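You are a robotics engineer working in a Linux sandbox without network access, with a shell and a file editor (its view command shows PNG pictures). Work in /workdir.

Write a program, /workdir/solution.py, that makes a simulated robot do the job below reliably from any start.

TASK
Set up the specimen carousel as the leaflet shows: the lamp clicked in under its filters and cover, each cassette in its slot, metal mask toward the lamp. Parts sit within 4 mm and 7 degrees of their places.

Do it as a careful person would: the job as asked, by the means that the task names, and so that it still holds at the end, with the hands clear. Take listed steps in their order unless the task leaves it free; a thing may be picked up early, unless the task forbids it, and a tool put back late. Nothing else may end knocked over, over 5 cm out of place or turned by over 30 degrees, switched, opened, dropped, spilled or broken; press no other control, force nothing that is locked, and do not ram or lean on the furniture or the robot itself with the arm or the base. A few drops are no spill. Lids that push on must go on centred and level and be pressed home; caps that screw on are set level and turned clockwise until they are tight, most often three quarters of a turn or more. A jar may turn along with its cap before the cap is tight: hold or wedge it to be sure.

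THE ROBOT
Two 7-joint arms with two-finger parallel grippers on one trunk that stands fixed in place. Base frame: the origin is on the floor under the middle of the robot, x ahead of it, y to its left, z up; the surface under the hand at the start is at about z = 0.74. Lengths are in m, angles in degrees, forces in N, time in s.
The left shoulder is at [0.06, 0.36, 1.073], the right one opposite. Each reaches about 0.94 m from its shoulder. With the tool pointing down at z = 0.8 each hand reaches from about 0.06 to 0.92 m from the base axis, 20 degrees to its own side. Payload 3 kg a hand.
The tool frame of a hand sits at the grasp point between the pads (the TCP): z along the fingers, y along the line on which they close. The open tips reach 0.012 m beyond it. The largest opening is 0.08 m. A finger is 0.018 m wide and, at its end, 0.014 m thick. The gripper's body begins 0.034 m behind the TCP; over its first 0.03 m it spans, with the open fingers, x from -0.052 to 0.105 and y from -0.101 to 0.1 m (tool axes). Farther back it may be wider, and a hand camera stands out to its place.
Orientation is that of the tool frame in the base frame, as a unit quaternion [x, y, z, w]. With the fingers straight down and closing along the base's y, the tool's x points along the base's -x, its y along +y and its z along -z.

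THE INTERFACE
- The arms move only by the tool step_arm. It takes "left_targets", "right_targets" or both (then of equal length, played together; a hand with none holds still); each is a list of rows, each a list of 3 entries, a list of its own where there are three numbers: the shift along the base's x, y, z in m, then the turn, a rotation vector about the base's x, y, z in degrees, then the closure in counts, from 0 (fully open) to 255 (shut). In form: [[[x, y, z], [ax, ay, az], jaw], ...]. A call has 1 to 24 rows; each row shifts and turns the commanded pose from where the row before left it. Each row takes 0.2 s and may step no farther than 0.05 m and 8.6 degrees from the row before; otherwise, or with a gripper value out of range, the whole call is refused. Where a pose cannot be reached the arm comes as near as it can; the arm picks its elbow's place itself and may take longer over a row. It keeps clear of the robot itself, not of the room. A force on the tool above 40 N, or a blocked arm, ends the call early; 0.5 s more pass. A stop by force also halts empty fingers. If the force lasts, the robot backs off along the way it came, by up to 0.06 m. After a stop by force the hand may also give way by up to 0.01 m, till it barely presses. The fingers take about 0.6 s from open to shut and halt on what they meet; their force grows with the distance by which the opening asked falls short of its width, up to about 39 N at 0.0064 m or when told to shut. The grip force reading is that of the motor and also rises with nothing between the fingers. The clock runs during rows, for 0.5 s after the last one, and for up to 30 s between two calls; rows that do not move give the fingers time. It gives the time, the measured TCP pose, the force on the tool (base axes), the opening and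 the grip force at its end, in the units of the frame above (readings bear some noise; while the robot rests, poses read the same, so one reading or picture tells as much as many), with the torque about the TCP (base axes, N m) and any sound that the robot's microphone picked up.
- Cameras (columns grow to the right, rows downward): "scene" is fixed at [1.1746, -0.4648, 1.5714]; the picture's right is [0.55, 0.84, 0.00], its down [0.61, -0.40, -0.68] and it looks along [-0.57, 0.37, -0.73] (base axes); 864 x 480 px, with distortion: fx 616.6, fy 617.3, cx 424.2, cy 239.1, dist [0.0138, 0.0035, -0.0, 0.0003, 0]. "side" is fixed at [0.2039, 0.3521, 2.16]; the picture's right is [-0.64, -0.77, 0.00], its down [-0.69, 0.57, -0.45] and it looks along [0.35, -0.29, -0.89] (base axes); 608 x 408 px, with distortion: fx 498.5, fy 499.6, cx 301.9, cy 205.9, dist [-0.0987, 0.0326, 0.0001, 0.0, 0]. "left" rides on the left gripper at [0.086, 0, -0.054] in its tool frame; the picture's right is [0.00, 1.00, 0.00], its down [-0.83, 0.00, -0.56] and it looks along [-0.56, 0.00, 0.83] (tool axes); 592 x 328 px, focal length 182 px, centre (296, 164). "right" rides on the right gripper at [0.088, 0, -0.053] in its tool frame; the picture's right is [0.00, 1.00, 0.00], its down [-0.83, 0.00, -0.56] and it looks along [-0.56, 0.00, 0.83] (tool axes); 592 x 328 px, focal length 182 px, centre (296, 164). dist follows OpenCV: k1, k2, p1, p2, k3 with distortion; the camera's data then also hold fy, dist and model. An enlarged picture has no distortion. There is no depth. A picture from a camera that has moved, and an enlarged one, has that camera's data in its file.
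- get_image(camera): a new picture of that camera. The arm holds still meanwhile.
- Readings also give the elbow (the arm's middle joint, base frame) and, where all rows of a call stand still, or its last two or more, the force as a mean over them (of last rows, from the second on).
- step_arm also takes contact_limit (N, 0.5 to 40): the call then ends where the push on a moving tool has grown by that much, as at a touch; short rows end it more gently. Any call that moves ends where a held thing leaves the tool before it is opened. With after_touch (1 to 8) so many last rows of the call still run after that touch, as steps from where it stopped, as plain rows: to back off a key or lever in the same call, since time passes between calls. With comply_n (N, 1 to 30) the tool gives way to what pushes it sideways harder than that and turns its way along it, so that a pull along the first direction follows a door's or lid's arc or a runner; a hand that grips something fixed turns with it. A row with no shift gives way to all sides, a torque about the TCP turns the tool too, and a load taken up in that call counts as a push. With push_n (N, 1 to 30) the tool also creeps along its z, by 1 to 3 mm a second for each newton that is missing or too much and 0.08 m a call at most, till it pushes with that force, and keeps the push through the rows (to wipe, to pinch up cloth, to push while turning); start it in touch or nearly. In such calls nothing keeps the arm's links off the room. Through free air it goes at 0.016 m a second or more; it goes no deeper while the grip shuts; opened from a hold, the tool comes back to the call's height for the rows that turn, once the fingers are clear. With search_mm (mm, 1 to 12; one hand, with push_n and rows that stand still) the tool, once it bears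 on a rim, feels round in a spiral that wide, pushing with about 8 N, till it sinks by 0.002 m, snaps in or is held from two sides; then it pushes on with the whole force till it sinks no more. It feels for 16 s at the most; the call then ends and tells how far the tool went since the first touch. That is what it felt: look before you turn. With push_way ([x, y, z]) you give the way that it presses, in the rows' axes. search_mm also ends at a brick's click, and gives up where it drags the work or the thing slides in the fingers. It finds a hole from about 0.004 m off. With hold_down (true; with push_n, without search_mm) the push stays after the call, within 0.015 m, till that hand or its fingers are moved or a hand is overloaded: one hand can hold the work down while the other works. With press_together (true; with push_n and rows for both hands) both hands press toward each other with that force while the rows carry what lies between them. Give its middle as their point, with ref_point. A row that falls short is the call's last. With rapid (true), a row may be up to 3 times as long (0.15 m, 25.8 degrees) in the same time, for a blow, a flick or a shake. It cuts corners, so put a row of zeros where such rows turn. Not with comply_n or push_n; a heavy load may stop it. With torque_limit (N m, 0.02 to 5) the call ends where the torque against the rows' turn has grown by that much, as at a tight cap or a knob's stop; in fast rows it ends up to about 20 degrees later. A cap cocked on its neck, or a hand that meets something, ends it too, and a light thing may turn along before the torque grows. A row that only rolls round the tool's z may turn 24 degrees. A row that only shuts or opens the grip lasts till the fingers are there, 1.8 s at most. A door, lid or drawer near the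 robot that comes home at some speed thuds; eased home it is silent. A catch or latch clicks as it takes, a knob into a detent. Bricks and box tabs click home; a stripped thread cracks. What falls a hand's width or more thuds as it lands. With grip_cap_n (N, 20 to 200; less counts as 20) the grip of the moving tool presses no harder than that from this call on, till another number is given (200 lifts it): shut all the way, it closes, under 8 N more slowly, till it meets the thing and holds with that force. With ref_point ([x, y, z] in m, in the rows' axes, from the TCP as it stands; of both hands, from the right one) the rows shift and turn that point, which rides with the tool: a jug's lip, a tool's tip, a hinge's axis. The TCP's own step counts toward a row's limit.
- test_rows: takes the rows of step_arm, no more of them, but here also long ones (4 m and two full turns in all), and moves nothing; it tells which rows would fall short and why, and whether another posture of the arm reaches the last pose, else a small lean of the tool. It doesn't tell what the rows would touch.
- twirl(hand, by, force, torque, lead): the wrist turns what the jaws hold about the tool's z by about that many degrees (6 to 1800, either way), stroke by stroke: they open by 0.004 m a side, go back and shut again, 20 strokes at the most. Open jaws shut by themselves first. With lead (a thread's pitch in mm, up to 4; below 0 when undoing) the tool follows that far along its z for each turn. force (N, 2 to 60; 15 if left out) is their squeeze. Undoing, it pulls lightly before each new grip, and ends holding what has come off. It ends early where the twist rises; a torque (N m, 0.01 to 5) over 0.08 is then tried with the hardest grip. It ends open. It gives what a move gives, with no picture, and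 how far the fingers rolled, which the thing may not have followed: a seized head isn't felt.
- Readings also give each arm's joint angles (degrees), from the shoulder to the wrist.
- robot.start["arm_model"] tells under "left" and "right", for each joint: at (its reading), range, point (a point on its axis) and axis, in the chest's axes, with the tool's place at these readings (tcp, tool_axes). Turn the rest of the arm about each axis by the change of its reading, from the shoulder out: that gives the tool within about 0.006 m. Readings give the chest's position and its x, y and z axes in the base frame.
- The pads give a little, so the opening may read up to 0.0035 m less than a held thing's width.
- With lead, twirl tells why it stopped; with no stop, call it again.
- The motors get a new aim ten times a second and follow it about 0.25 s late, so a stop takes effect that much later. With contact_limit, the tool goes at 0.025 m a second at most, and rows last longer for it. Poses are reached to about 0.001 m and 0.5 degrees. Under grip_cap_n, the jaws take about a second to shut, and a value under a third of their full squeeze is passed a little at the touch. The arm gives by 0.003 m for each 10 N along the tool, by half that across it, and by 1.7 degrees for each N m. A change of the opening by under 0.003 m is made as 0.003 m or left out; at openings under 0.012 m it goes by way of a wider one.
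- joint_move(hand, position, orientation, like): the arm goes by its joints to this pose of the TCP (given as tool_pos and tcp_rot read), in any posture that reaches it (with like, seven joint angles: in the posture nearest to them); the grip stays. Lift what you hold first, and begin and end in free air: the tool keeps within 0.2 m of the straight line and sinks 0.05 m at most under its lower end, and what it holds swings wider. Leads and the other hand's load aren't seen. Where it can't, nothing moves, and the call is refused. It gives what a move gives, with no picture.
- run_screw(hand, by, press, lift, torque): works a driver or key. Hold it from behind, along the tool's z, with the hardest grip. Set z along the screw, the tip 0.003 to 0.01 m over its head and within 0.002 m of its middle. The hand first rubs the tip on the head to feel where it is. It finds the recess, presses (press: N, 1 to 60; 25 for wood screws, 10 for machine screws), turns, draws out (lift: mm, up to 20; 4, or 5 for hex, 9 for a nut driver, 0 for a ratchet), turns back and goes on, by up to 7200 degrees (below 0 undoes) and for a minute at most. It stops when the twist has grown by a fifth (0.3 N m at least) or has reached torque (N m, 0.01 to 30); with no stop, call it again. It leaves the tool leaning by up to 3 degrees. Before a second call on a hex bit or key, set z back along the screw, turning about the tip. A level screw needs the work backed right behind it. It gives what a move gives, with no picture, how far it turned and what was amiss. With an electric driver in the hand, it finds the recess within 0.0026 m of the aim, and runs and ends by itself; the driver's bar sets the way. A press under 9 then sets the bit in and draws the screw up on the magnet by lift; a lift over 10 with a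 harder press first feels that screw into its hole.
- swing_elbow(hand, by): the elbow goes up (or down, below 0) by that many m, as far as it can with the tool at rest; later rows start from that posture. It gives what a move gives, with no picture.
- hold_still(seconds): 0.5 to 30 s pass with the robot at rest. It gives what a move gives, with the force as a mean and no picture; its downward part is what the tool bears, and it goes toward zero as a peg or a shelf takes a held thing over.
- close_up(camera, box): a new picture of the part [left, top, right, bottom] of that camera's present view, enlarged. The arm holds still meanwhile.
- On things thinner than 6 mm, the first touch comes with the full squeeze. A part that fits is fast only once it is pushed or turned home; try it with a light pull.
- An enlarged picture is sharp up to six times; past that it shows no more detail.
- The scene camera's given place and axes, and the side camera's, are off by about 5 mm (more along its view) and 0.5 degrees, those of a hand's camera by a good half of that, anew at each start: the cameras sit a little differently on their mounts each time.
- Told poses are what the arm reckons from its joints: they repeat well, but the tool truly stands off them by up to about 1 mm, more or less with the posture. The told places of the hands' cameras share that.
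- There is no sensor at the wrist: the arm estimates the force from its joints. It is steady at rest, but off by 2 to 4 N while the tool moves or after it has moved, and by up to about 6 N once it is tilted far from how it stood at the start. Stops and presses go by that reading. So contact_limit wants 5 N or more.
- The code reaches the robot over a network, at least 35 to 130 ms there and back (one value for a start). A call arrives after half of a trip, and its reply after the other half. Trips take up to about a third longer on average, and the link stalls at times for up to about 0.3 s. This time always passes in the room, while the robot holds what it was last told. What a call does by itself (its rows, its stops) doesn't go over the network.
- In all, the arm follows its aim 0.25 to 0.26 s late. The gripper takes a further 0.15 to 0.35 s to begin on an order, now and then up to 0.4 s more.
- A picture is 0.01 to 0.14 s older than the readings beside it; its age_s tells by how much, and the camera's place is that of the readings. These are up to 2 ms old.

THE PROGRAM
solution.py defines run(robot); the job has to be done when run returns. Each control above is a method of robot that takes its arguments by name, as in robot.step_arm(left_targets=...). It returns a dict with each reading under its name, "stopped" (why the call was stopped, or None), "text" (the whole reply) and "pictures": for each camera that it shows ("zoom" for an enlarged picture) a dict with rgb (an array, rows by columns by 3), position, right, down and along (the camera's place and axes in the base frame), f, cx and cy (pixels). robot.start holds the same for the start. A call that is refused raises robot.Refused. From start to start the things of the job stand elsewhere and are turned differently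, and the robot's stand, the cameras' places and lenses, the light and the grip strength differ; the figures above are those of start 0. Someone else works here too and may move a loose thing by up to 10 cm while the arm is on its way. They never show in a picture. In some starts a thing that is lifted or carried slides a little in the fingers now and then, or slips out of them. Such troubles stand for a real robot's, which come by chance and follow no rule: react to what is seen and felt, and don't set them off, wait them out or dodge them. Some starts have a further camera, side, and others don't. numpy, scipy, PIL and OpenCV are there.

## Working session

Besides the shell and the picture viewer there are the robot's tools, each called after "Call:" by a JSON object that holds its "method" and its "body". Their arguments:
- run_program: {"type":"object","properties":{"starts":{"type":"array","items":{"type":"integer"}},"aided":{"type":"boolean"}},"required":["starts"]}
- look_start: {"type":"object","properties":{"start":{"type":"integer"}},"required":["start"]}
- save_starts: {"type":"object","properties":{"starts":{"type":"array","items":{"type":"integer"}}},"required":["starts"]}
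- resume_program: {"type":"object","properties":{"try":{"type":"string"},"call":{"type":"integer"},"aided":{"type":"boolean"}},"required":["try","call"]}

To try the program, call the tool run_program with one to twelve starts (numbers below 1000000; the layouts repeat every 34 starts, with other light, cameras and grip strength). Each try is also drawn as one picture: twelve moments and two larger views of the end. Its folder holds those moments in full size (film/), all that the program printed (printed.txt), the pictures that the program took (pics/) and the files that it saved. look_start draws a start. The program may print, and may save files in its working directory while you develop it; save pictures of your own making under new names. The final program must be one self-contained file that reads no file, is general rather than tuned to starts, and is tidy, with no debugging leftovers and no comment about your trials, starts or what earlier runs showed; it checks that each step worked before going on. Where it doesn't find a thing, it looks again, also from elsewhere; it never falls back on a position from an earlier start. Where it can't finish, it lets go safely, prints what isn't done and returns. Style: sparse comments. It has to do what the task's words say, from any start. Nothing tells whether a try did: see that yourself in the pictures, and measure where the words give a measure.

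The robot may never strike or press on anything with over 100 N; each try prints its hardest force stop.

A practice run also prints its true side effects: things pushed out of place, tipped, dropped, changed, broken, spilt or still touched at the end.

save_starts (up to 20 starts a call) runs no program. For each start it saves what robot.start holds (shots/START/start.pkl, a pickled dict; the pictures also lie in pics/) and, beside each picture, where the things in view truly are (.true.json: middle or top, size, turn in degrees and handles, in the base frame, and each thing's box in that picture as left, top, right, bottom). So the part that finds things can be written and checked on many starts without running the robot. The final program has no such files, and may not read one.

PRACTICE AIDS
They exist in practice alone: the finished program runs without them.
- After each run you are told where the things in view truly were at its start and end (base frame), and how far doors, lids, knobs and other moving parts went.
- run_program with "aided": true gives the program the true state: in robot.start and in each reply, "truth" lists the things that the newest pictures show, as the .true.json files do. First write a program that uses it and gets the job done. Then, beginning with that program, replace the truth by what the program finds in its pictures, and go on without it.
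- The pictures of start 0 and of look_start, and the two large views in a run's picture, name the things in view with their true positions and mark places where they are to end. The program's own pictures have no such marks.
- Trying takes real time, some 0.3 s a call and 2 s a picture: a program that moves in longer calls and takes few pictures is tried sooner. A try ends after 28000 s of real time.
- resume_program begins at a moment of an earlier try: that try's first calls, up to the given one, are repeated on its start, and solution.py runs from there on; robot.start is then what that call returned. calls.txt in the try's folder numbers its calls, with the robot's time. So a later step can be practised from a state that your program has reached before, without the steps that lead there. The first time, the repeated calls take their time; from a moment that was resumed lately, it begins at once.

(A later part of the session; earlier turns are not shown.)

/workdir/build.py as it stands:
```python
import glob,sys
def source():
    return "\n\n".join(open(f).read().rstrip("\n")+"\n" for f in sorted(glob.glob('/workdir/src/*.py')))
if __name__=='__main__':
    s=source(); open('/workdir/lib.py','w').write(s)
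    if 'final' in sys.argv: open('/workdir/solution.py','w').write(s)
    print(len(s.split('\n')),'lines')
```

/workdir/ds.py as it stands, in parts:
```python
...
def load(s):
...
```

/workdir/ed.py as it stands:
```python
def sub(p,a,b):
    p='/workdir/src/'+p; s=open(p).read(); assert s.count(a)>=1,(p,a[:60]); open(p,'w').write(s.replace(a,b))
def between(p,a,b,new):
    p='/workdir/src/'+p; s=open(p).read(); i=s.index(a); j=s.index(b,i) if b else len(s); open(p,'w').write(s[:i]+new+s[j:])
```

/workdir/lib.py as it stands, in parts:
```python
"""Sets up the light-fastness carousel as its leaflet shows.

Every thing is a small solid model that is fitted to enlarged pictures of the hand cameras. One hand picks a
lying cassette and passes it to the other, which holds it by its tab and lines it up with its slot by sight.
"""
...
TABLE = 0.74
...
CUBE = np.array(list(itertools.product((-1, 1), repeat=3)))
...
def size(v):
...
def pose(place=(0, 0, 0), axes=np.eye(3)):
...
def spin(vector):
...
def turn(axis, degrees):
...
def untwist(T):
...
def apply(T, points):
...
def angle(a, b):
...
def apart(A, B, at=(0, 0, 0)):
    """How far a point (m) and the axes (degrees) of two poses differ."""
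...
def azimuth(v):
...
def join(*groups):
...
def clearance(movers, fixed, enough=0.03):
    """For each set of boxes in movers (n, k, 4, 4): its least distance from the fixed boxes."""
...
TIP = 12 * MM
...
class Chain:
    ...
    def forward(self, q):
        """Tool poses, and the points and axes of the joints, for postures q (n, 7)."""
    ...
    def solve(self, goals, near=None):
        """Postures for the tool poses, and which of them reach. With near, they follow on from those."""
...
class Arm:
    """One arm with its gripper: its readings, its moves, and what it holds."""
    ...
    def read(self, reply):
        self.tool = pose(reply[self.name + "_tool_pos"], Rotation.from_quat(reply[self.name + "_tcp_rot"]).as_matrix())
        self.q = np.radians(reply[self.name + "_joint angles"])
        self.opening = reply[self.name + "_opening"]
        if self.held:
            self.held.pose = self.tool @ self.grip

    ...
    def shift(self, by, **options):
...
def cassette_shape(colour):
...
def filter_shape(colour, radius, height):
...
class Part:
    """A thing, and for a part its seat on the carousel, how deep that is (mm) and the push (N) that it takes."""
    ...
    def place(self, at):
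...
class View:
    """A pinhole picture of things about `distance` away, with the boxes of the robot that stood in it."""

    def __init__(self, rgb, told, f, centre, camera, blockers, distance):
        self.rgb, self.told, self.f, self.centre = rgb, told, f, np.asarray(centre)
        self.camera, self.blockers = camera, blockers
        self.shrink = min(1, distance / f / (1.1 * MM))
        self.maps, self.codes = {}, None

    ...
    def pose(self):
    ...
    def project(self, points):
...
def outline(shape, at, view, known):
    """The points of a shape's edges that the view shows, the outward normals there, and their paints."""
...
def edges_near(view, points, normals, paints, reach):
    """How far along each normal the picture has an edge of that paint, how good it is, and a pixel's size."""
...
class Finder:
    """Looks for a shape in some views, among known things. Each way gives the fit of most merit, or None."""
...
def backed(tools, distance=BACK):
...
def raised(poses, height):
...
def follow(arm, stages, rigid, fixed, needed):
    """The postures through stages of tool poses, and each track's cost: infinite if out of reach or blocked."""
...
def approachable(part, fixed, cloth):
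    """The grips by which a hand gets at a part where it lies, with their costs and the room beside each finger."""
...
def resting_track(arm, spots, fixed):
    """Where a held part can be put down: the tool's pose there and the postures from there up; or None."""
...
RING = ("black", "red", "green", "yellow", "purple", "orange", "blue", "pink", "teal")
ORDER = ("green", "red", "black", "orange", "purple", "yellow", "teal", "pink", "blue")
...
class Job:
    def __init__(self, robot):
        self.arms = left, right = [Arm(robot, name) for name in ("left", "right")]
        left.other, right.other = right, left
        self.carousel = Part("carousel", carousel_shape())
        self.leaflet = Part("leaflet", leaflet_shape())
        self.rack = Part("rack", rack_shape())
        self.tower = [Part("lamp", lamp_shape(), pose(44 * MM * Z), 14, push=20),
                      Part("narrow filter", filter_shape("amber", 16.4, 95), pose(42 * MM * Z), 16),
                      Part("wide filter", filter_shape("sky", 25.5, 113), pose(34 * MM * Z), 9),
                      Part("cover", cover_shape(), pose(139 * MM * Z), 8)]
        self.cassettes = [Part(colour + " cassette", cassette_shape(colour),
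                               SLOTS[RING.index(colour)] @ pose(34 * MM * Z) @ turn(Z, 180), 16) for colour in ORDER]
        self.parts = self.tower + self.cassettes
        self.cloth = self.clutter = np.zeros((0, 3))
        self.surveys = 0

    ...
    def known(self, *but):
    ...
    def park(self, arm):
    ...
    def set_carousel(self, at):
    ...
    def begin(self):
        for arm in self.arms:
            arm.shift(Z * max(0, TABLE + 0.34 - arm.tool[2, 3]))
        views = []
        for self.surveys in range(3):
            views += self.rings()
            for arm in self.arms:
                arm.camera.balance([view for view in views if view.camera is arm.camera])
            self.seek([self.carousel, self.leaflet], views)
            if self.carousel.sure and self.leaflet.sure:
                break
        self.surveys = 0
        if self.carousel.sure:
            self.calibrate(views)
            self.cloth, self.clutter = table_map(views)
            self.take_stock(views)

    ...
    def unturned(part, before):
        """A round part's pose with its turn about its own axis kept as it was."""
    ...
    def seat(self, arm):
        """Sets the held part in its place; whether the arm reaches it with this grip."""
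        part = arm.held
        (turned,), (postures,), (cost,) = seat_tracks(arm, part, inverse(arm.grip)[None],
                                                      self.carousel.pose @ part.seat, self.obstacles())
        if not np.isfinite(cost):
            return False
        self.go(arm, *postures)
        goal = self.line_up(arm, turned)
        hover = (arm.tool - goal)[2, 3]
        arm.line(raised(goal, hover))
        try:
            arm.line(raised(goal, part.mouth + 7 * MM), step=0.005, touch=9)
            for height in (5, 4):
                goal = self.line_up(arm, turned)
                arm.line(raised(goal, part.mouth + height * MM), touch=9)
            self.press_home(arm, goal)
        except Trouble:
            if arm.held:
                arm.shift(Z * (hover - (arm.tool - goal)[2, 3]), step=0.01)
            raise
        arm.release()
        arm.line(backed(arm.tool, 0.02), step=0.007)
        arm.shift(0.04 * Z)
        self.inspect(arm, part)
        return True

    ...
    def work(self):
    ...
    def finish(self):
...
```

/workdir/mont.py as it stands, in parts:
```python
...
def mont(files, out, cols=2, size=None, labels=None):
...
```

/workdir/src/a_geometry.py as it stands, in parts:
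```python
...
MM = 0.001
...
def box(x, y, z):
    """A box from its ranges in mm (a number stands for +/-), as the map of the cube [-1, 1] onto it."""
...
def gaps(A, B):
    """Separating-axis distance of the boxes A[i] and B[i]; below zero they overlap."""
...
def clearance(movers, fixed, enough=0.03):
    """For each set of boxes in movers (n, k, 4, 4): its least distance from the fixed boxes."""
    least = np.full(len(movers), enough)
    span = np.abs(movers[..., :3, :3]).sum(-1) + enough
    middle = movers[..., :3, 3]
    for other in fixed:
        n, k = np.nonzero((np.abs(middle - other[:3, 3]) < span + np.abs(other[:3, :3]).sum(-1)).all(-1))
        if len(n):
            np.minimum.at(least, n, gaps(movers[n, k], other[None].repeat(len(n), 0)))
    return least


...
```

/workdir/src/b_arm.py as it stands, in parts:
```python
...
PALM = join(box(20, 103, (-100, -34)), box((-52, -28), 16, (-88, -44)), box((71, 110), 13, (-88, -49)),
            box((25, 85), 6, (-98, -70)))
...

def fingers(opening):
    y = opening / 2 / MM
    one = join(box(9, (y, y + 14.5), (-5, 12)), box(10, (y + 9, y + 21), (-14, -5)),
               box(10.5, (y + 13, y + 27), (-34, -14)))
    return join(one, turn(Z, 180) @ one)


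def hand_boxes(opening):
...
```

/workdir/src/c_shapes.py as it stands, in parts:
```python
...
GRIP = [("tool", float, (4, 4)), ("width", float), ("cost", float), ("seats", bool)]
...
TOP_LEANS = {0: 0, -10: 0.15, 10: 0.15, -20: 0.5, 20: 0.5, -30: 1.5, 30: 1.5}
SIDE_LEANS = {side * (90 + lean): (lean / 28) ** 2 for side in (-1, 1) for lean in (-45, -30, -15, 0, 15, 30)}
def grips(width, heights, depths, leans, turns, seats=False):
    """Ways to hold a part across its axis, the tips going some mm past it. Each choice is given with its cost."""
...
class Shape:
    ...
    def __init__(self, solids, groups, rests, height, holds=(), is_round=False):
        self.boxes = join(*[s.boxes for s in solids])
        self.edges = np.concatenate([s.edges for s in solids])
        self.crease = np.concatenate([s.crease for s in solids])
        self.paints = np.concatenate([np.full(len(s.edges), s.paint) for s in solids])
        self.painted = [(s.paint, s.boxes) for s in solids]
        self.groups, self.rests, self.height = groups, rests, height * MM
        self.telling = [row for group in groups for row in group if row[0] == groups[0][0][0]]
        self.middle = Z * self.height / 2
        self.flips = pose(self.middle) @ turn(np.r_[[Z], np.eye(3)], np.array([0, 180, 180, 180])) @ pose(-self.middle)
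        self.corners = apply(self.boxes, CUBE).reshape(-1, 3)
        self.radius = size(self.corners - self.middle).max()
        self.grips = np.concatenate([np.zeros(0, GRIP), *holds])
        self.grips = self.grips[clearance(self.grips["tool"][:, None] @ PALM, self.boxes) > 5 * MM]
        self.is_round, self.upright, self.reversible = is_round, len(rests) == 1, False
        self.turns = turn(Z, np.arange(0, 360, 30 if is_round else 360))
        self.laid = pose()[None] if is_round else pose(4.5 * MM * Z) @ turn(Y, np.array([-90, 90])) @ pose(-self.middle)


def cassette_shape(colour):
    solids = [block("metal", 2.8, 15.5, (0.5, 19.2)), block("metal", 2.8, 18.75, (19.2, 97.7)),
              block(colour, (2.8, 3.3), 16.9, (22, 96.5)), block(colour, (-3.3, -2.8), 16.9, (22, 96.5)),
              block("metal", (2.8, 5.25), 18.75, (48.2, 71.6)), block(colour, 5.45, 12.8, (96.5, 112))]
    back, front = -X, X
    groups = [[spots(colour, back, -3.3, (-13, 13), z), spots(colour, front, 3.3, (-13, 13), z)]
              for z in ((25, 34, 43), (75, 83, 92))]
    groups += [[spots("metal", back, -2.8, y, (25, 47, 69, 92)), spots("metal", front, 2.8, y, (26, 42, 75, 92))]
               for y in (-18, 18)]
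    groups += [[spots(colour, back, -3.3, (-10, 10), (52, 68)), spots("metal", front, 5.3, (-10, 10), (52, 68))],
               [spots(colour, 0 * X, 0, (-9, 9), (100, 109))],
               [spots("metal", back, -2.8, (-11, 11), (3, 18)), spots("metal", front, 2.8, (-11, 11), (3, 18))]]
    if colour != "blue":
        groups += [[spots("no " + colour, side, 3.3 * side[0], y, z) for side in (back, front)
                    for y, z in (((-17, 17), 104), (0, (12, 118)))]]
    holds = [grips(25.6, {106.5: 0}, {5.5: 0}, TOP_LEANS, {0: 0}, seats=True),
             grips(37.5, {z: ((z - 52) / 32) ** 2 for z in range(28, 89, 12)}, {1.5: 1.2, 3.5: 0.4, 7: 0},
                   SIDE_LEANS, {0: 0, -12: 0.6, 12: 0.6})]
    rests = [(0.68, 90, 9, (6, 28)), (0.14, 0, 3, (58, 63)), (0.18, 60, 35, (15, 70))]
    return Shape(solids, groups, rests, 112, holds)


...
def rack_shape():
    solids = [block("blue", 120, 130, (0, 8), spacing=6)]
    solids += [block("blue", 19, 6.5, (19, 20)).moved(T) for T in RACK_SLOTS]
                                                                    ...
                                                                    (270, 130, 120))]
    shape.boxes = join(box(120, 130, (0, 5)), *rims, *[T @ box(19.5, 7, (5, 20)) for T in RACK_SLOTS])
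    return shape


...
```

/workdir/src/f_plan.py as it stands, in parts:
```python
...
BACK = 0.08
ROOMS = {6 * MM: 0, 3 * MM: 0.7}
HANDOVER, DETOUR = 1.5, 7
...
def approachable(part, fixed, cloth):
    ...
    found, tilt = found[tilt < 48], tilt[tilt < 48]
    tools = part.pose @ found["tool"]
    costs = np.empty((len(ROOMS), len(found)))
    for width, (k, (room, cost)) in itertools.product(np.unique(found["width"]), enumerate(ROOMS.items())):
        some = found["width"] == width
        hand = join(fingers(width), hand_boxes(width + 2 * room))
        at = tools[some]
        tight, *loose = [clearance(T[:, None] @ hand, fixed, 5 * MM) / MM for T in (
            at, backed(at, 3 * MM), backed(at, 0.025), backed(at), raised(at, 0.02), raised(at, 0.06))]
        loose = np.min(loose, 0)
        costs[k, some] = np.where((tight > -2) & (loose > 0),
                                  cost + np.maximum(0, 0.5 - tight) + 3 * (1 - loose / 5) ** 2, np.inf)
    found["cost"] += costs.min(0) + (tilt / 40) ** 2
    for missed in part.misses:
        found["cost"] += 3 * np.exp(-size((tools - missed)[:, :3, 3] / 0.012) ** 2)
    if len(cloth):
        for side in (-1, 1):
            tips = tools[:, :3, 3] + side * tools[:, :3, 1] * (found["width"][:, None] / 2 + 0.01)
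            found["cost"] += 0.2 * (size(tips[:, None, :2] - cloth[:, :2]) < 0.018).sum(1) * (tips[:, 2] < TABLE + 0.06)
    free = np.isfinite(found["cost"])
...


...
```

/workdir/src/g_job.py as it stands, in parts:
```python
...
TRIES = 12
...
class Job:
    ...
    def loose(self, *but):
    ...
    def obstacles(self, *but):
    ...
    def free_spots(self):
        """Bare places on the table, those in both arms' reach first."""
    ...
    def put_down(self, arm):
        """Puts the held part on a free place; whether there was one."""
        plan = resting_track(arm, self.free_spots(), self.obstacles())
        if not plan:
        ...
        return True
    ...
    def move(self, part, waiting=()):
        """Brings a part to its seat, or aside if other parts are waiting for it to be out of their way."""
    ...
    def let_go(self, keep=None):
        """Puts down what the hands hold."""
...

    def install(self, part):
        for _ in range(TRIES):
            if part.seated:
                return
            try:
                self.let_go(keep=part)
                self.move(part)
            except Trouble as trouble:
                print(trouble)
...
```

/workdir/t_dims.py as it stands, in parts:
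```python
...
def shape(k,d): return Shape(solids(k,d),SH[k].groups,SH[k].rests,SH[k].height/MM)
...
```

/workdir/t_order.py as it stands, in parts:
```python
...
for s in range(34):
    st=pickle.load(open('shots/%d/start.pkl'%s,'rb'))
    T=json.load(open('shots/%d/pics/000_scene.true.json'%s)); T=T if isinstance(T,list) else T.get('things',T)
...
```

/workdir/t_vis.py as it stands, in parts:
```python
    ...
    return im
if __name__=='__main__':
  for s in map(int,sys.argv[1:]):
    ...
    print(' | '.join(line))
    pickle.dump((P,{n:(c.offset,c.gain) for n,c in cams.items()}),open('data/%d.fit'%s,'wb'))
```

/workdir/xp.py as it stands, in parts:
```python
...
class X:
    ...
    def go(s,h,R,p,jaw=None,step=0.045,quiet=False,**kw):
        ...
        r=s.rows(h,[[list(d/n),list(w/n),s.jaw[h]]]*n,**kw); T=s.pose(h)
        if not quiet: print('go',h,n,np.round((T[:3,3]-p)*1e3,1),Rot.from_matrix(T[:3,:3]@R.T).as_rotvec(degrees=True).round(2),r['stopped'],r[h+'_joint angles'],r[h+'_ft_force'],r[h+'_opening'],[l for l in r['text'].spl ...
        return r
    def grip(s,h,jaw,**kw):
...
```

```bash
cd /workdir && cat > mock.py <<'E'
import sys,pickle,json,glob,time,os,traceback
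import lib
from lib import *
np.set_printoptions(precision=3,suppress=True,linewidth=170)
def truth(s):
    Ts=[json.load(open(f)) for f in sorted(glob.glob('shots/%d/pics/*.true.json'%s))]
    Ts=[T if isinstance(T,list) else T.get('things',T) for T in Ts]; out=[]
    for T in sorted(Ts,key=lambda T:-sum('cassette' in t['name'] for t in T)):
        for t in T:
            if not any(t['centre']==u['centre'] for u in out): out.append(t)
    return out
class Robot:
    class Refused(Exception): pass
    def __init__(s,n):
        s.start=pickle.load(open('shots/%d/start.pkl'%n,'rb')); s.r=dict(s.start); s.t=0; s.calls=0; s.width=0
    def set(s,arm,q):
        T=arm.chain.forward(q[None])[0][0]; n=arm.name
        s.r.update({n+'_tool_pos':T[:3,3].tolist(),n+'_tcp_rot':Rotation.from_matrix(T[:3,:3]).as_quat().tolist(),n+'_joint angles':np.degrees(q).tolist()})
    def reply(s): s.calls+=1; return dict(s.r,stopped=None,text='heard: snap')
    def step_arm(s,left_targets=None,right_targets=None,contact_limit=None,**k):
        arm=s.job.arms[0 if left_targets else 1]; rows=left_targets or right_targets; T=arm.tool.copy(); q=arm.q
        assert len(rows)<=24
        for sh,sw,j in rows:
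            assert size(np.array(sh))<=0.05 and size(np.array(sw))<=8.6
            T=pose(T[:3,3]+sh,spin(np.radians(sw))@T[:3,:3]); s.t+=max(0.2,size(np.array(sh))/0.025*bool(contact_limit))
        lo,hi=arm.chain.low.copy(),arm.chain.high.copy(); arm.chain.low=lo-0.09; arm.chain.high=hi+0.09
        q,ok=arm.chain.solve(T[None],q[None]); arm.chain.low,arm.chain.high=lo,hi
        s.set(arm,q[0]); s.t+=0.6
        s.r[arm.name+'_opening']=(s.width if s.r[arm.name+'_opening']>s.width and not arm.held else s.r[arm.name+'_opening']) if j==255 else 0.08*(1-j/255)
        return s.reply()
    def joint_move(s,hand,position,orientation,like):
        arm=s.job.arms[hand=='right']; s.t+=1.05+np.abs(like-np.degrees(arm.q)).max()/42; s.set(arm,np.radians(like)); s.jm=getattr(s,'jm',0)+1; return s.reply()
g0=Arm.grasp
def grasp(a,w): a.robot.width=w; return g0(a,w)
Arm.grasp=grasp
class F: quality=1
class V:
    def __init__(s,c): s.camera=c
class Mock(Job):
    def begin(j):
        T=truth(j.n); rng=np.random.default_rng(j.n); get=lambda n:[t for t in T if n in t['name']]
        c=get('carousel')[0]; j.set_carousel(pose(c['centre'])@turn(Z,c['yaw']-90))
        for t,col in zip(get('cassette'),RING):
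            p=j.cassettes[ORDER.index(col)]
            p.place(pose(t['centre'])@turn(Z,t['yaw']-90+180*rng.integers(2))@turn(Y,t['tilt'])@turn(Z,180*rng.integers(2))@pose(-p.shape.middle))
        for p,n in zip(j.tower,('xenon','narrow','wide','cover')):
            t=get(n)[0]; p.place(pose(t['centre']-p.shape.middle))
        for t in get('leaflet'):
            best=[pose(np.r_[t['centre'][:2],TABLE])@turn(Z,t['yaw']+a) for a in (0,180)]
            j.leaflet.place(min(best,key=lambda P:P[:3,1]@(j.carousel.middle-P[:3,3])))
        if not j.leaflet.sure: j.leaflet.place(pose((3,0,0)))
        for t in get('tray'):
            if t['size'][0]>0.23: j.rack.place(pose(np.r_[t['centre'][:2],TABLE])@turn(Z,t['yaw']))
            else: j.clutter=np.array(t['centre'])+np.array(list(itertools.product(np.arange(-.12,.13,.02),np.arange(-.12,.13,.02),[0])))
        if os.path.exists('data/%d.fit'%j.n):
            P=pickle.load(open('data/%d.fit'%j.n,'rb'))[0]
            for k,col in enumerate(RING): j.cassettes[ORDER.index(col)].place(P[k+1])
            j.rack.place(P[14]); j.leaflet.place(P[15])
        j.surveys=1
        for a in j.arms: a.shift(Z*max(0,1.08-a.tool[2,3])); j.park(a)
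    def look(j,a,*p): return V(a.camera)
    def sight(j,p,v):
        low=apply(p.pose,p.shape.corners)[:,2].min()
        p.place(raised(p.pose,max(0,TABLE-low-0.001)))
    def sight_load(j,a,*v): return F
    def sight_carousel(j,a,v): return j.carousel.pose
    def recheck(j,*a): pass
    def look_for(j,p): p.sure=True
    def inspect(j,a,p): p.seated=True; p.place(j.carousel.pose@p.seat)
    def close_on(j,a,p,g,v):
        j.log.append('%s:%s%s'%(p.name.split()[0],a.name[0].upper(),'%.1f'%g['cost'] if g['cost']>2.5 else '')); return Job.close_on(j,a,p,g,v)
    def hand_over(j,a,t): r=Job.hand_over(j,a,t); j.log[-1]+='>' if r else 'x'; return r
    def put_down(j,a): r=Job.put_down(j,a); j.log[-1]+='_' if r else '!'; return r
    def seat(j,a):
        r=Job.seat(j,a)
        if r: j.log[-1]+='.'
        return r
if __name__=='__main__':
  for n in map(int,sys.argv[1:]):
    R=Robot(n); j=R.job=Mock(R); j.n=n; j.log=[]; t=time.time(); out=[]
    lib.print=lambda *a:j.log.append('[%s]'%str(a[0])[:60]); lib.TRIES=3
    try: j.work(); j.finish()
    except Exception: traceback.print_exc(limit=-3)
    print(n,'sim %d cpu %d calls %d jm %d'%(R.t,time.time()-t,R.calls,R.jm),' '.join(j.log)[:700],flush=True)
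E
cat > mk.sh <<'E'
export OMP_NUM_THREADS=1 OPENBLAS_NUM_THREADS=1
echo $@ | tr ' ' '\n' | xargs -P2 -I{} sh -c 'python3 mock.py {} > v/m{}.txt 2>&1'; for s in $@; do cat v/m$s.txt; done
E
sh mk.sh 0 9
```

```text
0 sim 466 cpu 83 calls 299 jm 69 lamp:L. narrow:L. wide:R. cover:L. green:R>. red:R>. black:R>. orange:R>. [no hand gets at the purple cassette] [no hand gets at the purple cassette] [no hand gets at the purple cassette] [no hand gets at the yellow cassette] [no hand gets at the yellow cassette] [no hand gets at the yellow cassette] teal:R>. pink:R>. blue:R>. [no hand gets at the purple cassette] [no hand gets at the purple cassette] [no hand gets at the purple cassette] [no hand gets at the yellow cassette] [no hand gets at the yellow cassette] [no hand gets at the yellow cassette] [Not done: purple cassette, yellow cassette]
9 sim 565 cpu 79 calls 357 jm 82 lamp:L. narrow:L. wide:L. cover:L. green:R>. purple:R!>_ red:R>. [no hand gets at the black cassette] [no hand gets at the black cassette] [no hand gets at the black cassette] orange:R>. purple:L>. yellow:R>. teal:R>. pink:R>. blue:R>. [no hand gets at the black cassette] [no hand gets at the black cassette] [no hand gets at the black cassette] [Not done: black cassette]
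```

```bash
cd /workdir && python3 - <<'E'
from ed import *
sub('g_job.py','''    def install(self, part):
        for _ in range(TRIES):
            if part.seated:
                return
            try:
                self.let_go(keep=part)
                self.move(part)
''','''    def seats(self, parts):
        return join(*[self.carousel.pose @ part.seat @ part.shape.boxes for part in parts])

    def make_room(self):
        """Puts aside the parts that would be hard to get at by their turn, when the carousel has filled."""
        for part in self.loose():
            if part.sure and size(part.middle - self.carousel.middle) < 0.23:
                bare = self.obstacles(*self.loose())
                now, then = [approachable(part, fixed, self.cloth)[0]["cost"].min(initial=20)
                             for fixed in (bare, join(bare, self.seats(self.parts[:self.parts.index(part)])))]
                if then > max(now + 1, 3):
                    self.move(part, [self.carousel])

    def install(self, part):
        for attempt in range(TRIES):
            if part.seated:
                return
            try:
                self.let_go(keep=part)
                if attempt < 3 and not any(arm.held for arm in self.arms):
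                    self.make_room()
                self.move(part)
''')
sub('g_job.py','plan = resting_track(arm, self.free_spots(), self.obstacles())','plan = resting_track(arm, self.free_spots(), join(self.obstacles(), self.seats(self.parts)))')
E
python3 build.py && sh mk.sh 0 9 1 2 3 5 10 15
```

```text
1775 lines
0 sim 466 cpu 142 calls 299 jm 69 lamp:L. narrow:L. wide:R. cover:L. green:R>. red:R>. black:R>. orange:R>. [no hand gets at the purple cassette] [no hand gets at the purple cassette] [no hand gets at the purple cassette] [no hand gets at the yellow cassette] [no hand gets at the yellow cassette] [no hand gets at the yellow cassette] teal:R>. pink:R>. blue:R>. [no hand gets at the purple cassette] [no hand gets at the purple cassette] [no hand gets at the purple cassette] [no hand gets at the yellow cassette] [no hand gets at the yellow cassette] [no hand gets at the yellow cassette] [Not done: purple cassette, yellow cassette]
9 sim 565 cpu 112 calls 357 jm 82 lamp:L. narrow:L. wide:L. cover:L. green:R>. purple:R!>_ red:R>. [no hand gets at the black cassette] [no hand gets at the black cassette] [no hand gets at the black cassette] orange:R>. purple:L>. yellow:R>. teal:R>. pink:R>. blue:R>. [no hand gets at the black cassette] [no hand gets at the black cassette] [no hand gets at the black cassette] [Not done: black cassette]
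1 sim 608 cpu 83 calls 390 jm 91 lamp:R. narrow:R. wide:R. cover:R. green:L>. red:L>. pink:L!>_ black:L>. orange:L>. purple:L3.4>. yellow:L>. teal:L>. pink:L>. blue:L>. [The carousel is set up.]
2 sim 454 cpu 151 calls 293 jm 63 lamp:R. narrow:R. wide:R. cover:R. green:L>. red:R4.8>. black:R>. [no hand gets at the orange cassette] [no hand gets at the orange cassette] [no hand gets at the orange cassette] [no hand gets at the purple cassette] [no hand gets at the purple cassette] [no hand gets at the purple cassette] yellow:L>. teal:L>. pink:L>. blue:L>. [no hand gets at the orange cassette] [no hand gets at the orange cassette] [no hand gets at the orange cassette] [no hand gets at the purple cassette] [no hand gets at the purple cassette] [no hand gets at the purple cassette] [Not done: orange cassette, purple cassette]
3 sim 580 cpu 104 calls 381 jm 88 lamp:L. narrow:L. wide:R. cover:L. green:R. black:R_ red:R>. black:R>. yellow:R_ orange:R>. purple:R>. yellow:L>. teal:R>. pink:R>. blue:R>. [The carousel is set up.]
5 sim 513 cpu 66 calls 329 jm 66 lamp:L. narrow:L. wide:L. cover:L. green:L. red:R>. black:R. orange:R. purple:R. teal:R!>_ yellow:L>. teal:R>. pink:R>. blue:R>. [The carousel is set up.]
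10 sim 557 cpu 97 calls 356 jm 75 lamp:L. narrow:L. wide:L. cover:L. green:R>. red:R>. pink:R_ black:R>. orange:R4.2>. purple:L>. yellow:R. teal:R>. pink:L>. blue:R>. [The carousel is set up.]
15 sim 552 cpu 82 calls 350 jm 78 lamp:L. narrow:L. wide:L. cover:L. green:R>. red:R4.2>. yellow:R_ black:R>. orange:R. purple:L. yellow:L>. teal:R>. pink:R>. blue:R>. [The carousel is set up.]
```

```bash
cd /workdir && cat > t_dbg.py <<'E'
from mock import *
n=int(sys.argv[1]); R=Robot(n); j=R.job=Mock(R); j.n=n; j.log=[]; j.begin()
for name in sys.argv[2:]:
    p=j.cassettes[ORDER.index(name)]; print(name,p.middle,'dist',size(p.middle-j.carousel.middle),'axis',p.pose[:3,2],'y',p.pose[:3,1])
    bare=j.obstacles(*j.loose())
    for fixed in (bare,join(bare,j.seats(j.parts[:j.parts.index(p)]))):
        f,r=approachable(p,fixed,j.cloth); print(len(f),np.sort(f['cost'])[:5])
        for a in j.arms:
            if len(f):
                T=p.pose@f['tool']; q,c=follow(a,[T,backed(T)],join(),fixed,5*MM); print(a.name,np.sort(c+f['cost'])[:3])
E
python3 t_dbg.py 0 purple yellow; python3 t_dbg.py 2 orange purple red
```

```text
purple [ 0.618 -0.184  0.751] dist 0.1494142102629034 axis [-0.972  0.232 -0.038] y [-0.231 -0.916  0.328]
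0 []
0 []
yellow [ 0.682 -0.242  0.752] dist 0.20436670980459695 axis [-0.269 -0.962 -0.032] y [ 0.963 -0.269 -0.018]
0 []
0 []
orange [0.55  0.093 0.753] dist 0.2267962399271645 axis [ 0.412  0.911 -0.03 ] y [-0.911  0.413  0.01 ]
0 []
0 []
purple [0.484 0.032 0.745] dist 0.23330224494840315 axis [-0.982  0.186  0.007] y [-0.187 -0.982 -0.014]
0 []
0 []
red [0.658 0.165 0.757] dist 0.25863986220520574 axis [0.601 0.797 0.056] y [-0.777  0.566  0.276]
20 [4.794 4.794 5.579 5.579 6.433]
left [4.794 4.794 5.579]
right [4.823 5.825 6.434]
20 [4.794 4.794 5.579 5.579 6.433]
left [4.794 4.794 5.579]
right [4.823 5.825 6.434]
```

```bash
cd /workdir && cat > t_top.py <<'E'
from lib import *
def top(j,centre,half=0.16,px=560,extra=()):
    im=np.full((px,px,3),255,np.uint8); k=px/2/half
    def dr(B,c):
        for b in B:
            p=apply(b,CUBE); u=np.c_[px/2-(p[:,1]-centre[1])*k,px/2-(p[:,0]-centre[0])*k]
            cv2.polylines(im,[cv2.convexHull(np.int32(u))],True,c,1)
    dr(j.rack.boxes,(255,150,0)); dr(j.carousel.boxes,(120,120,120)); dr(j.leaflet.boxes,(180,180,180))
    for p in j.parts:
        if p.pose is not None:
            dr(p.boxes,(0,130,0)); m=p.middle; cv2.putText(im,'%s %d'%(p.name[:3],(m[2]-TABLE)*1e3),(int(px/2-(m[1]-centre[1])*k)-20,int(px/2-(m[0]-centre[0])*k)),0,0.45,(0,0,200))
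    for B in extra: dr(B,(200,0,200))
    return im
if __name__=='__main__':
    from mock import *
    ims=[]
    for n in map(int,sys.argv[1:]):
        R=Robot(n); j=R.job=Mock(R); j.n=n; j.log=[]; j.begin(); ims.append(top(j,j.rack.middle,0.2))
    cv2.imwrite('v/a.png',np.hstack(ims))
E
python3 t_top.py 0 2
```

```text
(no output)
```

View /workdir/v/a.png

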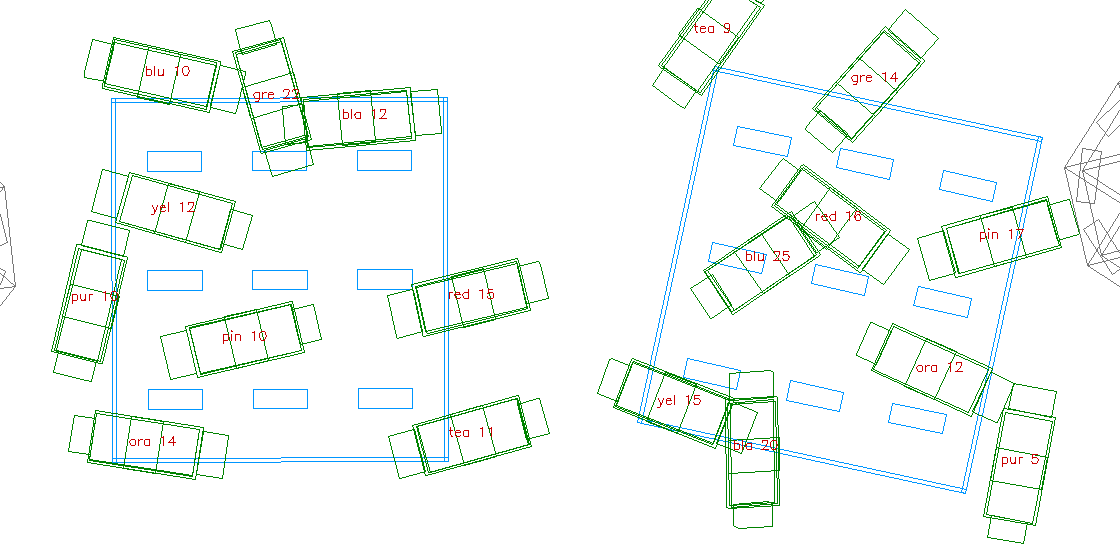

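```bash
cd /workdir && python3 - <<'E'
from mock import *
n=2; R=Robot(n); j=R.job=Mock(R); j.n=n; j.log=[]; j.begin()
p=j.cassettes[ORDER.index('purple')]; g=p.shape.grips; print(len(g))
T=p.pose@g['tool']; t=angle(T[:,:3,2],-Z); k=np.argsort(t)[:3]; print(t[k],(t<48).sum(),T[k[0]])
h=hand_boxes(0.05)
for nm,B in (('table',TABLE_TOP),('car',j.carousel.boxes),('leaf',j.leaflet.boxes),('rack',j.rack.boxes)): print(nm,clearance(T[k][:,None]@h,B))
print(len(j.loose()),len(j.obstacles(*j.loose())))
E
```

```text
1262
[0.894 0.894 0.894] 625 [[-0.982  0.187 -0.005  0.512]
 [ 0.186  0.982  0.015  0.027]
 [ 0.007  0.014 -1.     0.756]
 [ 0.     0.     0.     1.   ]]
table [0.003 0.003 0.002]
car [0.03  0.023 0.03 ]
leaf [0.03 0.03 0.03]
rack [-0.005 -0.005 -0.005]
13 43
```

```bash
cd /workdir && python3 - <<'E'
from ed import *
sub('a_geometry.py','''    middle = movers[..., :3, 3]
    for other in fixed:
        n, k = np.nonzero((np.abs(middle - other[:3, 3]) < span + np.abs(other[:3, :3]).sum(-1)).all(-1))
        if len(n):
            np.minimum.at(least, n, gaps(movers[n, k], other[None].repeat(len(n), 0)))
    return least
''','''    low, high = movers[..., :3, 3] - span, movers[..., :3, 3] + span
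    span = np.abs(fixed[:, :3, :3]).sum(-1)
    lows, highs = fixed[:, :3, 3] - span, fixed[:, :3, 3] + span
    near = (low.min(0, initial=9)[:, None] < highs) & (high.max(0, initial=-9)[:, None] > lows)
    k, m = np.nonzero(near.all(-1))
    n, pair = np.nonzero(((low[:, k] < highs[m]) & (high[:, k] > lows[m])).all(-1))
    np.minimum.at(least, n, gaps(movers[n, k[pair]], fixed[m[pair]]))
    return least
''')
sub('c_shapes.py','''        self.grips = self.grips[clearance(self.grips["tool"][:, None] @ PALM, self.boxes) > 5 * MM]
''','')
sub('c_shapes.py','''        self.grips = np.concatenate([np.zeros(0, GRIP), *holds])
''','''        self.grips = np.concatenate([np.zeros(0, GRIP)] + [
            found[clearance(found["tool"][:, None] @ hand_boxes(found["width"][0] + 3 * MM), self.boxes) > 0]
            for found in holds])
''')
sub('c_shapes.py','''    holds = [grips(25.6, {106.5: 0}, {5.5: 0}, TOP_LEANS, {0: 0}, seats=True),
             grips(37.5, {z: ((z - 52) / 32) ** 2 for z in range(28, 89, 12)}, {1.5: 1.2, 3.5: 0.4, 7: 0},
                   SIDE_LEANS, {0: 0, -12: 0.6, 12: 0.6})]
''','''    depths, rolls = {-0.5: 2.5, 1.5: 1, 3.5: 0.3, 7: 0}, {0: 0, -12: 0.6, 12: 0.6}
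    holds = [grips(25.6, {106.5: 0}, {5.5: 0}, TOP_LEANS, {0: 0}, seats=True),
             grips(37.5, {z: ((z - 50) / 35) ** 2 for z in range(23, 96, 9)}, depths, SIDE_LEANS, rolls),
             grips(31, {2: 2.5, 8: 1.5}, depths, SIDE_LEANS, rolls),
             grips(25.6, {109: 1.5}, {-2: 2, 1: 0.5, 4: 0}, SIDE_LEANS, rolls)]
''')
sub('f_plan.py','ROOMS = {6 * MM: 0, 3 * MM: 0.7}','ROOMS = {6 * MM: 0, 3.5 * MM: 0.6, 1.8 * MM: 1.8}')
between('f_plan.py','    tools = part.pose @ found["tool"]\n    costs = np.empty','    for missed in part.misses','''    tools = part.pose @ found["tool"]

    def room_for(poses, boxes):
        return clearance(poses[:, None] @ boxes, fixed, 5 * MM) / MM

    hand = hand_boxes(found["width"].max(initial=0) + 8 * MM)
    way = np.minimum.reduce([room_for(tools, PALM)] + [room_for(poses, hand) for poses in (
        backed(tools, 0.03), backed(tools), raised(tools, 0.03), raised(tools, 0.07))])
    costs = np.full((len(ROOMS), len(found)), np.inf)
    for width, (k, (room, cost)) in itertools.product(np.unique(found["width"]), enumerate(ROOMS.items())):
        some = (found["width"] == width) & (way > 0) & (costs.min(0) > cost + 0.3)
        swept = fingers(width + 2 * room, room)
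        tight = room_for(tools[some], swept)
        loose = np.minimum(way[some], room_for(backed(tools[some], 3 * MM), swept))
        costs[k, some] = np.where((tight > -2.5) & (loose > -1.5),
                                  cost + np.maximum(0, 0.5 - tight) + 3 * (1 - loose / 5) ** 2, np.inf)
    found["cost"] += costs.min(0) + (tilt / 40) ** 2
''')
sub('b_arm.py','''def fingers(opening):
    y = opening / 2 / MM
    one = join(box(9, (y, y + 14.5), (-5, 12)), box(10, (y + 9, y + 21), (-14, -5)),''','''def fingers(opening, stroke=0):
    y = opening / 2 / MM
    one = join(box(9, (y - stroke / MM, y + 14.2), (-5, 12)), box(10, (y + 9, y + 21), (-14, -5)),''')
sub('c_shapes.py','T @ box(19.5, 7, (5, 20))','T @ box(19, 6.6, (5, 20))')
E
python3 build.py; python3 t_dbg.py 0 purple yellow; python3 t_dbg.py 2 orange purple red;  python3 t_dbg.py 9 black; OMP_NUM_THREADS=1 OPENBLAS_NUM_THREADS=1 python3 -m cProfile -s cumtime mock.py 0 | head -32 | cut -c1-330
```

```text
1785 lines
purple [ 0.618 -0.184  0.751] dist 0.1494142102629034 axis [-0.972  0.232 -0.038] y [-0.231 -0.916  0.328]
2 [11.335 13.352]
left [inf inf]
right [11.336 13.354]
2 [11.335 13.352]
left [inf inf]
right [11.336 13.354]
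yellow [ 0.682 -0.242  0.752] dist 0.20436670980459695 axis [-0.269 -0.962 -0.032] y [ 0.963 -0.269 -0.018]
229 [1.776 1.776 2.003 2.003 2.033]
left [4.747 4.812 5.321]
right [1.776 2.003 2.033]
189 [1.776 1.776 2.003 2.003 2.033]
left [inf inf inf]
right [1.776 2.003 2.033]
orange [0.55  0.093 0.753] dist 0.2267962399271645 axis [ 0.412  0.911 -0.03 ] y [-0.911  0.413  0.01 ]
354 [1.522 1.522 1.846 1.846 2.002]
left [1.522 1.522 1.846]
right [1.522 1.846 2.002]
310 [1.522 1.522 1.846 1.846 2.002]
left [1.522 1.522 1.846]
right [1.522 1.846 2.002]
purple [0.484 0.032 0.745] dist 0.23330224494840315 axis [-0.982  0.186  0.007] y [-0.187 -0.982 -0.014]
294 [1.557 1.557 2.    2.    2.42 ]
left [1.557 1.557 2.001]
right [1.557 1.557 2.001]
288 [1.557 1.557 2.    2.    2.42 ]
left [1.557 1.557 2.001]
right [1.557 1.557 2.001]
red [0.658 0.165 0.757] dist 0.25863986220520574 axis [0.601 0.797 0.056] y [-0.777  0.566  0.276]
240 [2.281 2.281 2.581 2.581 2.666]
left [2.281 2.281 2.581]
right [3.147 3.443 3.639]
240 [2.281 2.281 2.581 2.581 2.666]
left [2.281 2.281 2.581]
right [3.147 3.443 3.639]
black [ 0.606 -0.177  0.752] dist 0.15878416609938242 axis [-0.967  0.252 -0.046] y [-0.252 -0.9    0.355]
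12 [3.353 3.353 4.629 4.629 6.129]
left [3.354 3.354 4.63 ]
right [3.366 3.366 4.641]
12 [3.353 3.353 4.629 4.629 6.129]
left [3.354 3.354 4.63 ]
right [3.366 3.366 4.641]
0 sim 602 cpu 37 calls 380 jm 90 lamp:L. narrow:L. wide:R. cover:L. green:R>. red:R>. black:R>. orange:R>. purple:R11.3x_ purple:L>. yellow:R>. teal:R>. pink:R>. blue:R>. [The carousel is set up.]
         6724434 function calls (6709803 primitive calls) in 39.977 seconds

   Ordered by: cumulative time

   ncalls  tottime  percall  cumtime  percall filename:lineno(function)
    378/1    0.003    0.000   39.978   39.978 {built-in method builtins.exec}
        1    0.000    0.000   39.978   39.978 mock.py:1(<module>)
        1    0.000    0.000   37.420   37.420 lib.py:1759(work)
       26    0.000    0.000   37.382    1.438 lib.py:1746(install)
     6215    5.270    0.001   28.657    0.005 lib.py:122(clearance)
       14    0.000    0.000   22.525    1.609 lib.py:1705(move)
      110    0.099    0.001   21.585    0.196 lib.py:1106(approachable)
     2218    0.271    0.000   21.236    0.010 lib.py:1113(room_for)
     6215   11.677    0.002   19.678    0.003 lib.py:106(gaps)
       14    0.002    0.000   17.079    1.220 lib.py:1498(pick)
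       58    0.023    0.000   15.981    0.276 lib.py:1459(plan_pick)
       14    0.001    0.000   14.857    1.061 lib.py:1736(make_room)
   194559    9.295    0.000    9.295    0.000 {method 'reduce' of 'numpy.ufunc' objects}
       28    0.001    0.000    8.554    0.306 lib.py:1482(blocker)
      733    1.513    0.002    7.838    0.011 lib.py:196(solve)
      186    0.010    0.000    7.175    0.039 lib.py:1082(follow)
      126    0.176    0.001    4.934    0.039 lib.py:1097(crowding)
    76369    2.024    0.000    4.347    0.000 _linalg.py:2623(norm)
    19618    3.308    0.000    3.896    0.000 lib.py:185(forward)
    48948    0.039    0.000    3.565    0.000 {method 'sum' of 'numpy.ndarray' objects}
    48948    0.022    0.000    3.526    0.000 _methods.py:49(_sum)
    12616    0.013    0.000    2.177    0.000 {method 'all' of 'numpy.ndarray' objects}
    14640    0.009    0.000    2.168    0.000 _methods.py:66(_all)
       10    0.000    0.000    2.137    0.214 mock.py:72(hand_over)
       10    0.001    0.000    2.137    0.214 lib.py:1566(hand_over)
       51    0.003    0.000    2.002    0.039 lib.py:1144(seat_tracks)
```

```bash
cd /workdir && df -h . | tail -1 && du -sh runs && cat > dev.py <<'E'
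# dev wrapper: logs and saves views; the program itself never sees the truth
import sys,os,time,pickle,functools,traceback
os.environ.setdefault('OMP_NUM_THREADS','1'); os.environ.setdefault('OPENBLAS_NUM_THREADS','1')
sys.path.insert(0,'/workdir')
import lib
from lib import *
np.set_printoptions(precision=1,suppress=True,linewidth=200)
class S: t=0; truth=[]; job=None; n=0; fit=None; depth=0; f=None
def log(*a): print('%6.1f'%S.t,*a,file=S.f,flush=True)
class Spy:
    def __init__(s,r): s.r=r; s.start=r.start; s.Refused=r.Refused; s.calls=0
    def __getattr__(s,k):
        def f(**a):
            r=getattr(s.r,k)(**a); s.calls+=1; S.t=r.get('time',S.t); S.calls=s.calls
            if r.get('truth'): S.truth=r['truth']
            heard=[l for l in r['text'].split('\n') if 'heard' in l or 'search' in l]
            if r['stopped'] or heard: log('   #%d'%s.calls,k,(r['stopped'] or '')[:90],heard,[np.array(r.get(n+'_ft_force',0)) for n in('left','right') if n+'_targets' in a])
            return r
        return f
def err(part,P):
    key={'lamp':'xenon','cover':'cover','narrow filter':'narrow','wide filter':'wide'}.get(part.name,part.name.split()[-1])
    m=apply(P,part.shape.middle); c=[t for t in S.truth if key in t['name']]
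    if not c: return ''
    t=min(c,key=lambda t:size(m-t['centre'])); s='err %s tilt %.1f/%d'%((m-t['centre'])*1e3,angle(P[:3,2],Z),t['tilt'])
    if key=='cassette': s+=' yaw %.1f'%((azimuth(P[:3,1])-t['yaw']+90)%180-90)
    return s
def save(tag,part,views,known,start):
    S.n+=1
    pickle.dump(dict(tag=tag,name=part.name,pose=part.pose,start=start,known=[(k.name,k.pose) for k in known],truth=S.truth,tools={a.name:a.tool for a in S.job.arms},
      views=[dict(png=cv2.imencode('.png',v.rgb)[1],told=v.told,f=v.f,centre=v.centre,cam=v.camera.name,offset=v.camera.offset,gain=v.camera.gain,blockers=v.blockers,shrink=v.shrink) for v in views]),open('rec/%03d_%s_%s.pkl'%(S.n,tag,part.name.split()[0]),'wb'))
    return S.n
b0=Finder.best
def best(s,*a,**k):
    r=b0(s,*a,**k); S.fit=r; S.views=s.views; return r
Finder.best=best
def fq(): return 's%.2f q%.2f n%d'%(S.fit.score,S.fit.quality,S.fit.count) if S.fit else 'none'
def wrap(name,after):
    f0=getattr(Job,name)
    def f(j,*a,**k):
        part=next((x for x in a if isinstance(x,Part)),None) or next((x.held for x in a if isinstance(x,Arm)),None); start=part.pose if part else None; r=None
        try: r=f0(j,*a,**k); return r
        finally:
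            try: after(j,part,start,a,r)
            except Exception: log(traceback.format_exc(limit=-1))
    setattr(Job,name,f)
def seen(tag):
    def after(j,part,start,a,r):
        if part.pose is None: return
        d=apart(start,Job.unturned(part,start),part.shape.middle)
        if tag=='recheck' and d[0]<0.003 and part.sure: return
        n=save(tag,part,S.views,j.known(part),start)
        log(' ',n,tag,part.name.split()[0],fq(),'moved %.1f %.1f'%(d[0]*1e3,d[1]),err(part,part.pose),'' if part.sure else 'UNSURE')
    return after
for n in('sight','sight_load','inspect','recheck'): wrap(n,seen(n))
def stock(j,*a):
    log('stock',' | '.join('%s %s'%(p.name.split()[0],'?' if not p.sure else '') for p in j.parts+[j.rack,j.leaflet,j.carousel] if not p.sure),'cloth',len(j.cloth))
    if j.surveys==1:
        s=int(os.getcwd().split('start')[-1]); pickle.dump(({p.name:p.pose for p in j.parts+[j.rack,j.leaflet,j.carousel]},j.cloth,j.clutter),open('/workdir/data/%d.world'%(s%34),'wb'))
        log('cams',[(untwist(x.camera.offset)*([1e3]*3+[57]*3),x.camera.gain*100) for x in j.arms])
    save('stock',j.carousel,a[2][0],j.known(),None)
wrap('take_stock',stock)
def lined(j,part,start,a,r):
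    if r is not None: log('    line_up',(r-a[0].tool)[:3,3]*1e3,'%.1f deg'%apart(r,a[0].tool)[1],'carousel',fq(),(S.fit.pose[2,3]-TABLE).round(4))
wrap('line_up',lined)
wrap('press_home',lambda j,p,s,a,r:log('    pressed, to go',(a[0].tool-a[1])[:3,3]*1e3))
wrap('hand_over',lambda j,p,s,a,r:log('  hand_over',r))
wrap('put_down',lambda j,p,s,a,r:log('  put_down',r))
c0=Job.close_on
def close_on(j,arm,part,grip,views):
    G=grip['tool']; log('  close_on #%d'%S.calls,arm.name,part.name,'cost %.1f w %.0f open %.0f'%(grip['cost'],grip['width']*1e3,arm.opening*1e3),'tip',apply(G,TIP*Z)*1e3,'z',G[:3,2]*10); return c0(j,arm,part,grip,views)
Job.close_on=close_on
m0=Job.move
def move(j,part,waiting=()): log('MOVE #%d'%S.calls,part.name,[w.name for w in waiting]); return m0(j,part,waiting)
Job.move=move
g0=Arm.grasp
def grasp(a,w): r=g0(a,w); log('    grasp',a.name,'%.1f/%.1f'%(a.opening*1e3,w*1e3),r); return r
Arm.grasp=grasp
def say(*a): print('%.0f'%S.t,str(a[0])[:110]); log('!!',*a)
lib.print=say
def run(robot,upto=None,fn=None):
    os.makedirs('rec',exist_ok=True); S.f=open('log.txt','w'); S.calls=0; t0=time.time(); robot=Spy(robot)
    j=S.job=Job(robot)
    if upto:
        i0=Job.install
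        Job.install=lambda j,p:i0(j,p) if j.parts.index(p) in upto else None
    try: j.work()
    except Trouble as t: say(t)
    j.finish(); print('sim %.0f real %.0f cpu %.0f'%(S.t,time.time()-t0,time.process_time()))
E
cat > solution.py <<'E'
import sys; sys.path.insert(0,'/workdir')
import dev
def run(robot): dev.run(robot,range(6))
E
cat > rec.py <<'E'
import sys,glob,pickle
from lib import *
from mont import mont
np.set_printoptions(precision=2,suppress=True,linewidth=170)
SHAPES={'carousel':carousel_shape,'leaflet':leaflet_shape,'rack':rack_shape,'lamp':lamp_shape,'cover':cover_shape,'narrow filter':lambda:filter_shape('amber',16.4,95),'wide filter':lambda:filter_shape('sky',25.5,113)}
_c={}
def part(name,P):
    if name not in _c: _c[name]=SHAPES[name]() if name in SHAPES else cassette_shape(name.split()[0])
    p=Part(name,_c[name])
    if P is not None: p.place(P); p.pose=P
    return p
class Cam: pass
def rundir(r): return sorted(glob.glob('/workdir/runs/%s*'%r))[-1]
def load(r,n):
    d=pickle.load(open(n if isinstance(n,str) else glob.glob(rundir(r)+'/rec/%03d_*'%n)[0],'rb')); V=[]; cams={}
    for v in d['views']:
        c=cams.setdefault(v['cam'],Cam()); c.name,c.offset,c.gain=v['cam'],v['offset'],v['gain']
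        w=View(cv2.imdecode(v['png'],1),v['told'],v['f'],v['centre'],c,v['blockers'],1); w.shrink=v['shrink']; V.append(w)
    d['V']=V; d['part']=part(d['name'],d['pose']); d['K']=[part(*k) for k in d['known']]; return d
def draw(v,items,known=join(),z=1.5):
    im=cv2.resize(np.clip(v.rgb*v.camera.gain,0,255).astype(np.uint8)[...,::-1],None,fx=z,fy=z,interpolation=cv2.INTER_CUBIC)
    for sh,P in items:
        p,n,pa=outline(sh,P,v,known)
        if not len(p): continue
        m,g,gr=edges_near(v,p,n,pa,0.001)
        for u,gg,mm in zip(v.project(p),g,m):
            c=tuple(np.int32(np.round((u+0.5)*z-0.5)).tolist()); cv2.circle(im,c,1,(0,255,0) if gg>0.3 and abs(mm)<0.0007 else (0,0,255),-1)
    return im
if __name__=='__main__':
    ims=[];lab=[]
    for a in sys.argv[2:]:
        d=load(sys.argv[1],int(a))
        for v in d['V']:
            items=[(d['part'].shape,d['pose'])]+[(k.shape,k.pose) for k in d['K'] if d['tag']=='stock' or k.name=='carousel']
            ims.append(draw(v,items,join() if d['tag']=='stock' else join(*[k.boxes for k in d['K'] if k.name!='carousel']),1 if d['tag']=='stock' else 1.2)); lab.append(a+' '+d['tag']+' '+v.camera.name)
    if d['tag']=='stock': mont(ims[:8],'v/a.png',2,(880,320),lab[:8])
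    else: mont(ims,'v/a.png',2 if len(ims)<5 else 3,(710,394) if len(ims)<5 else (532,295),lab)
E
```

```text
/dev/vda        252G  1.9G   80G   3% /
291M	runs
```

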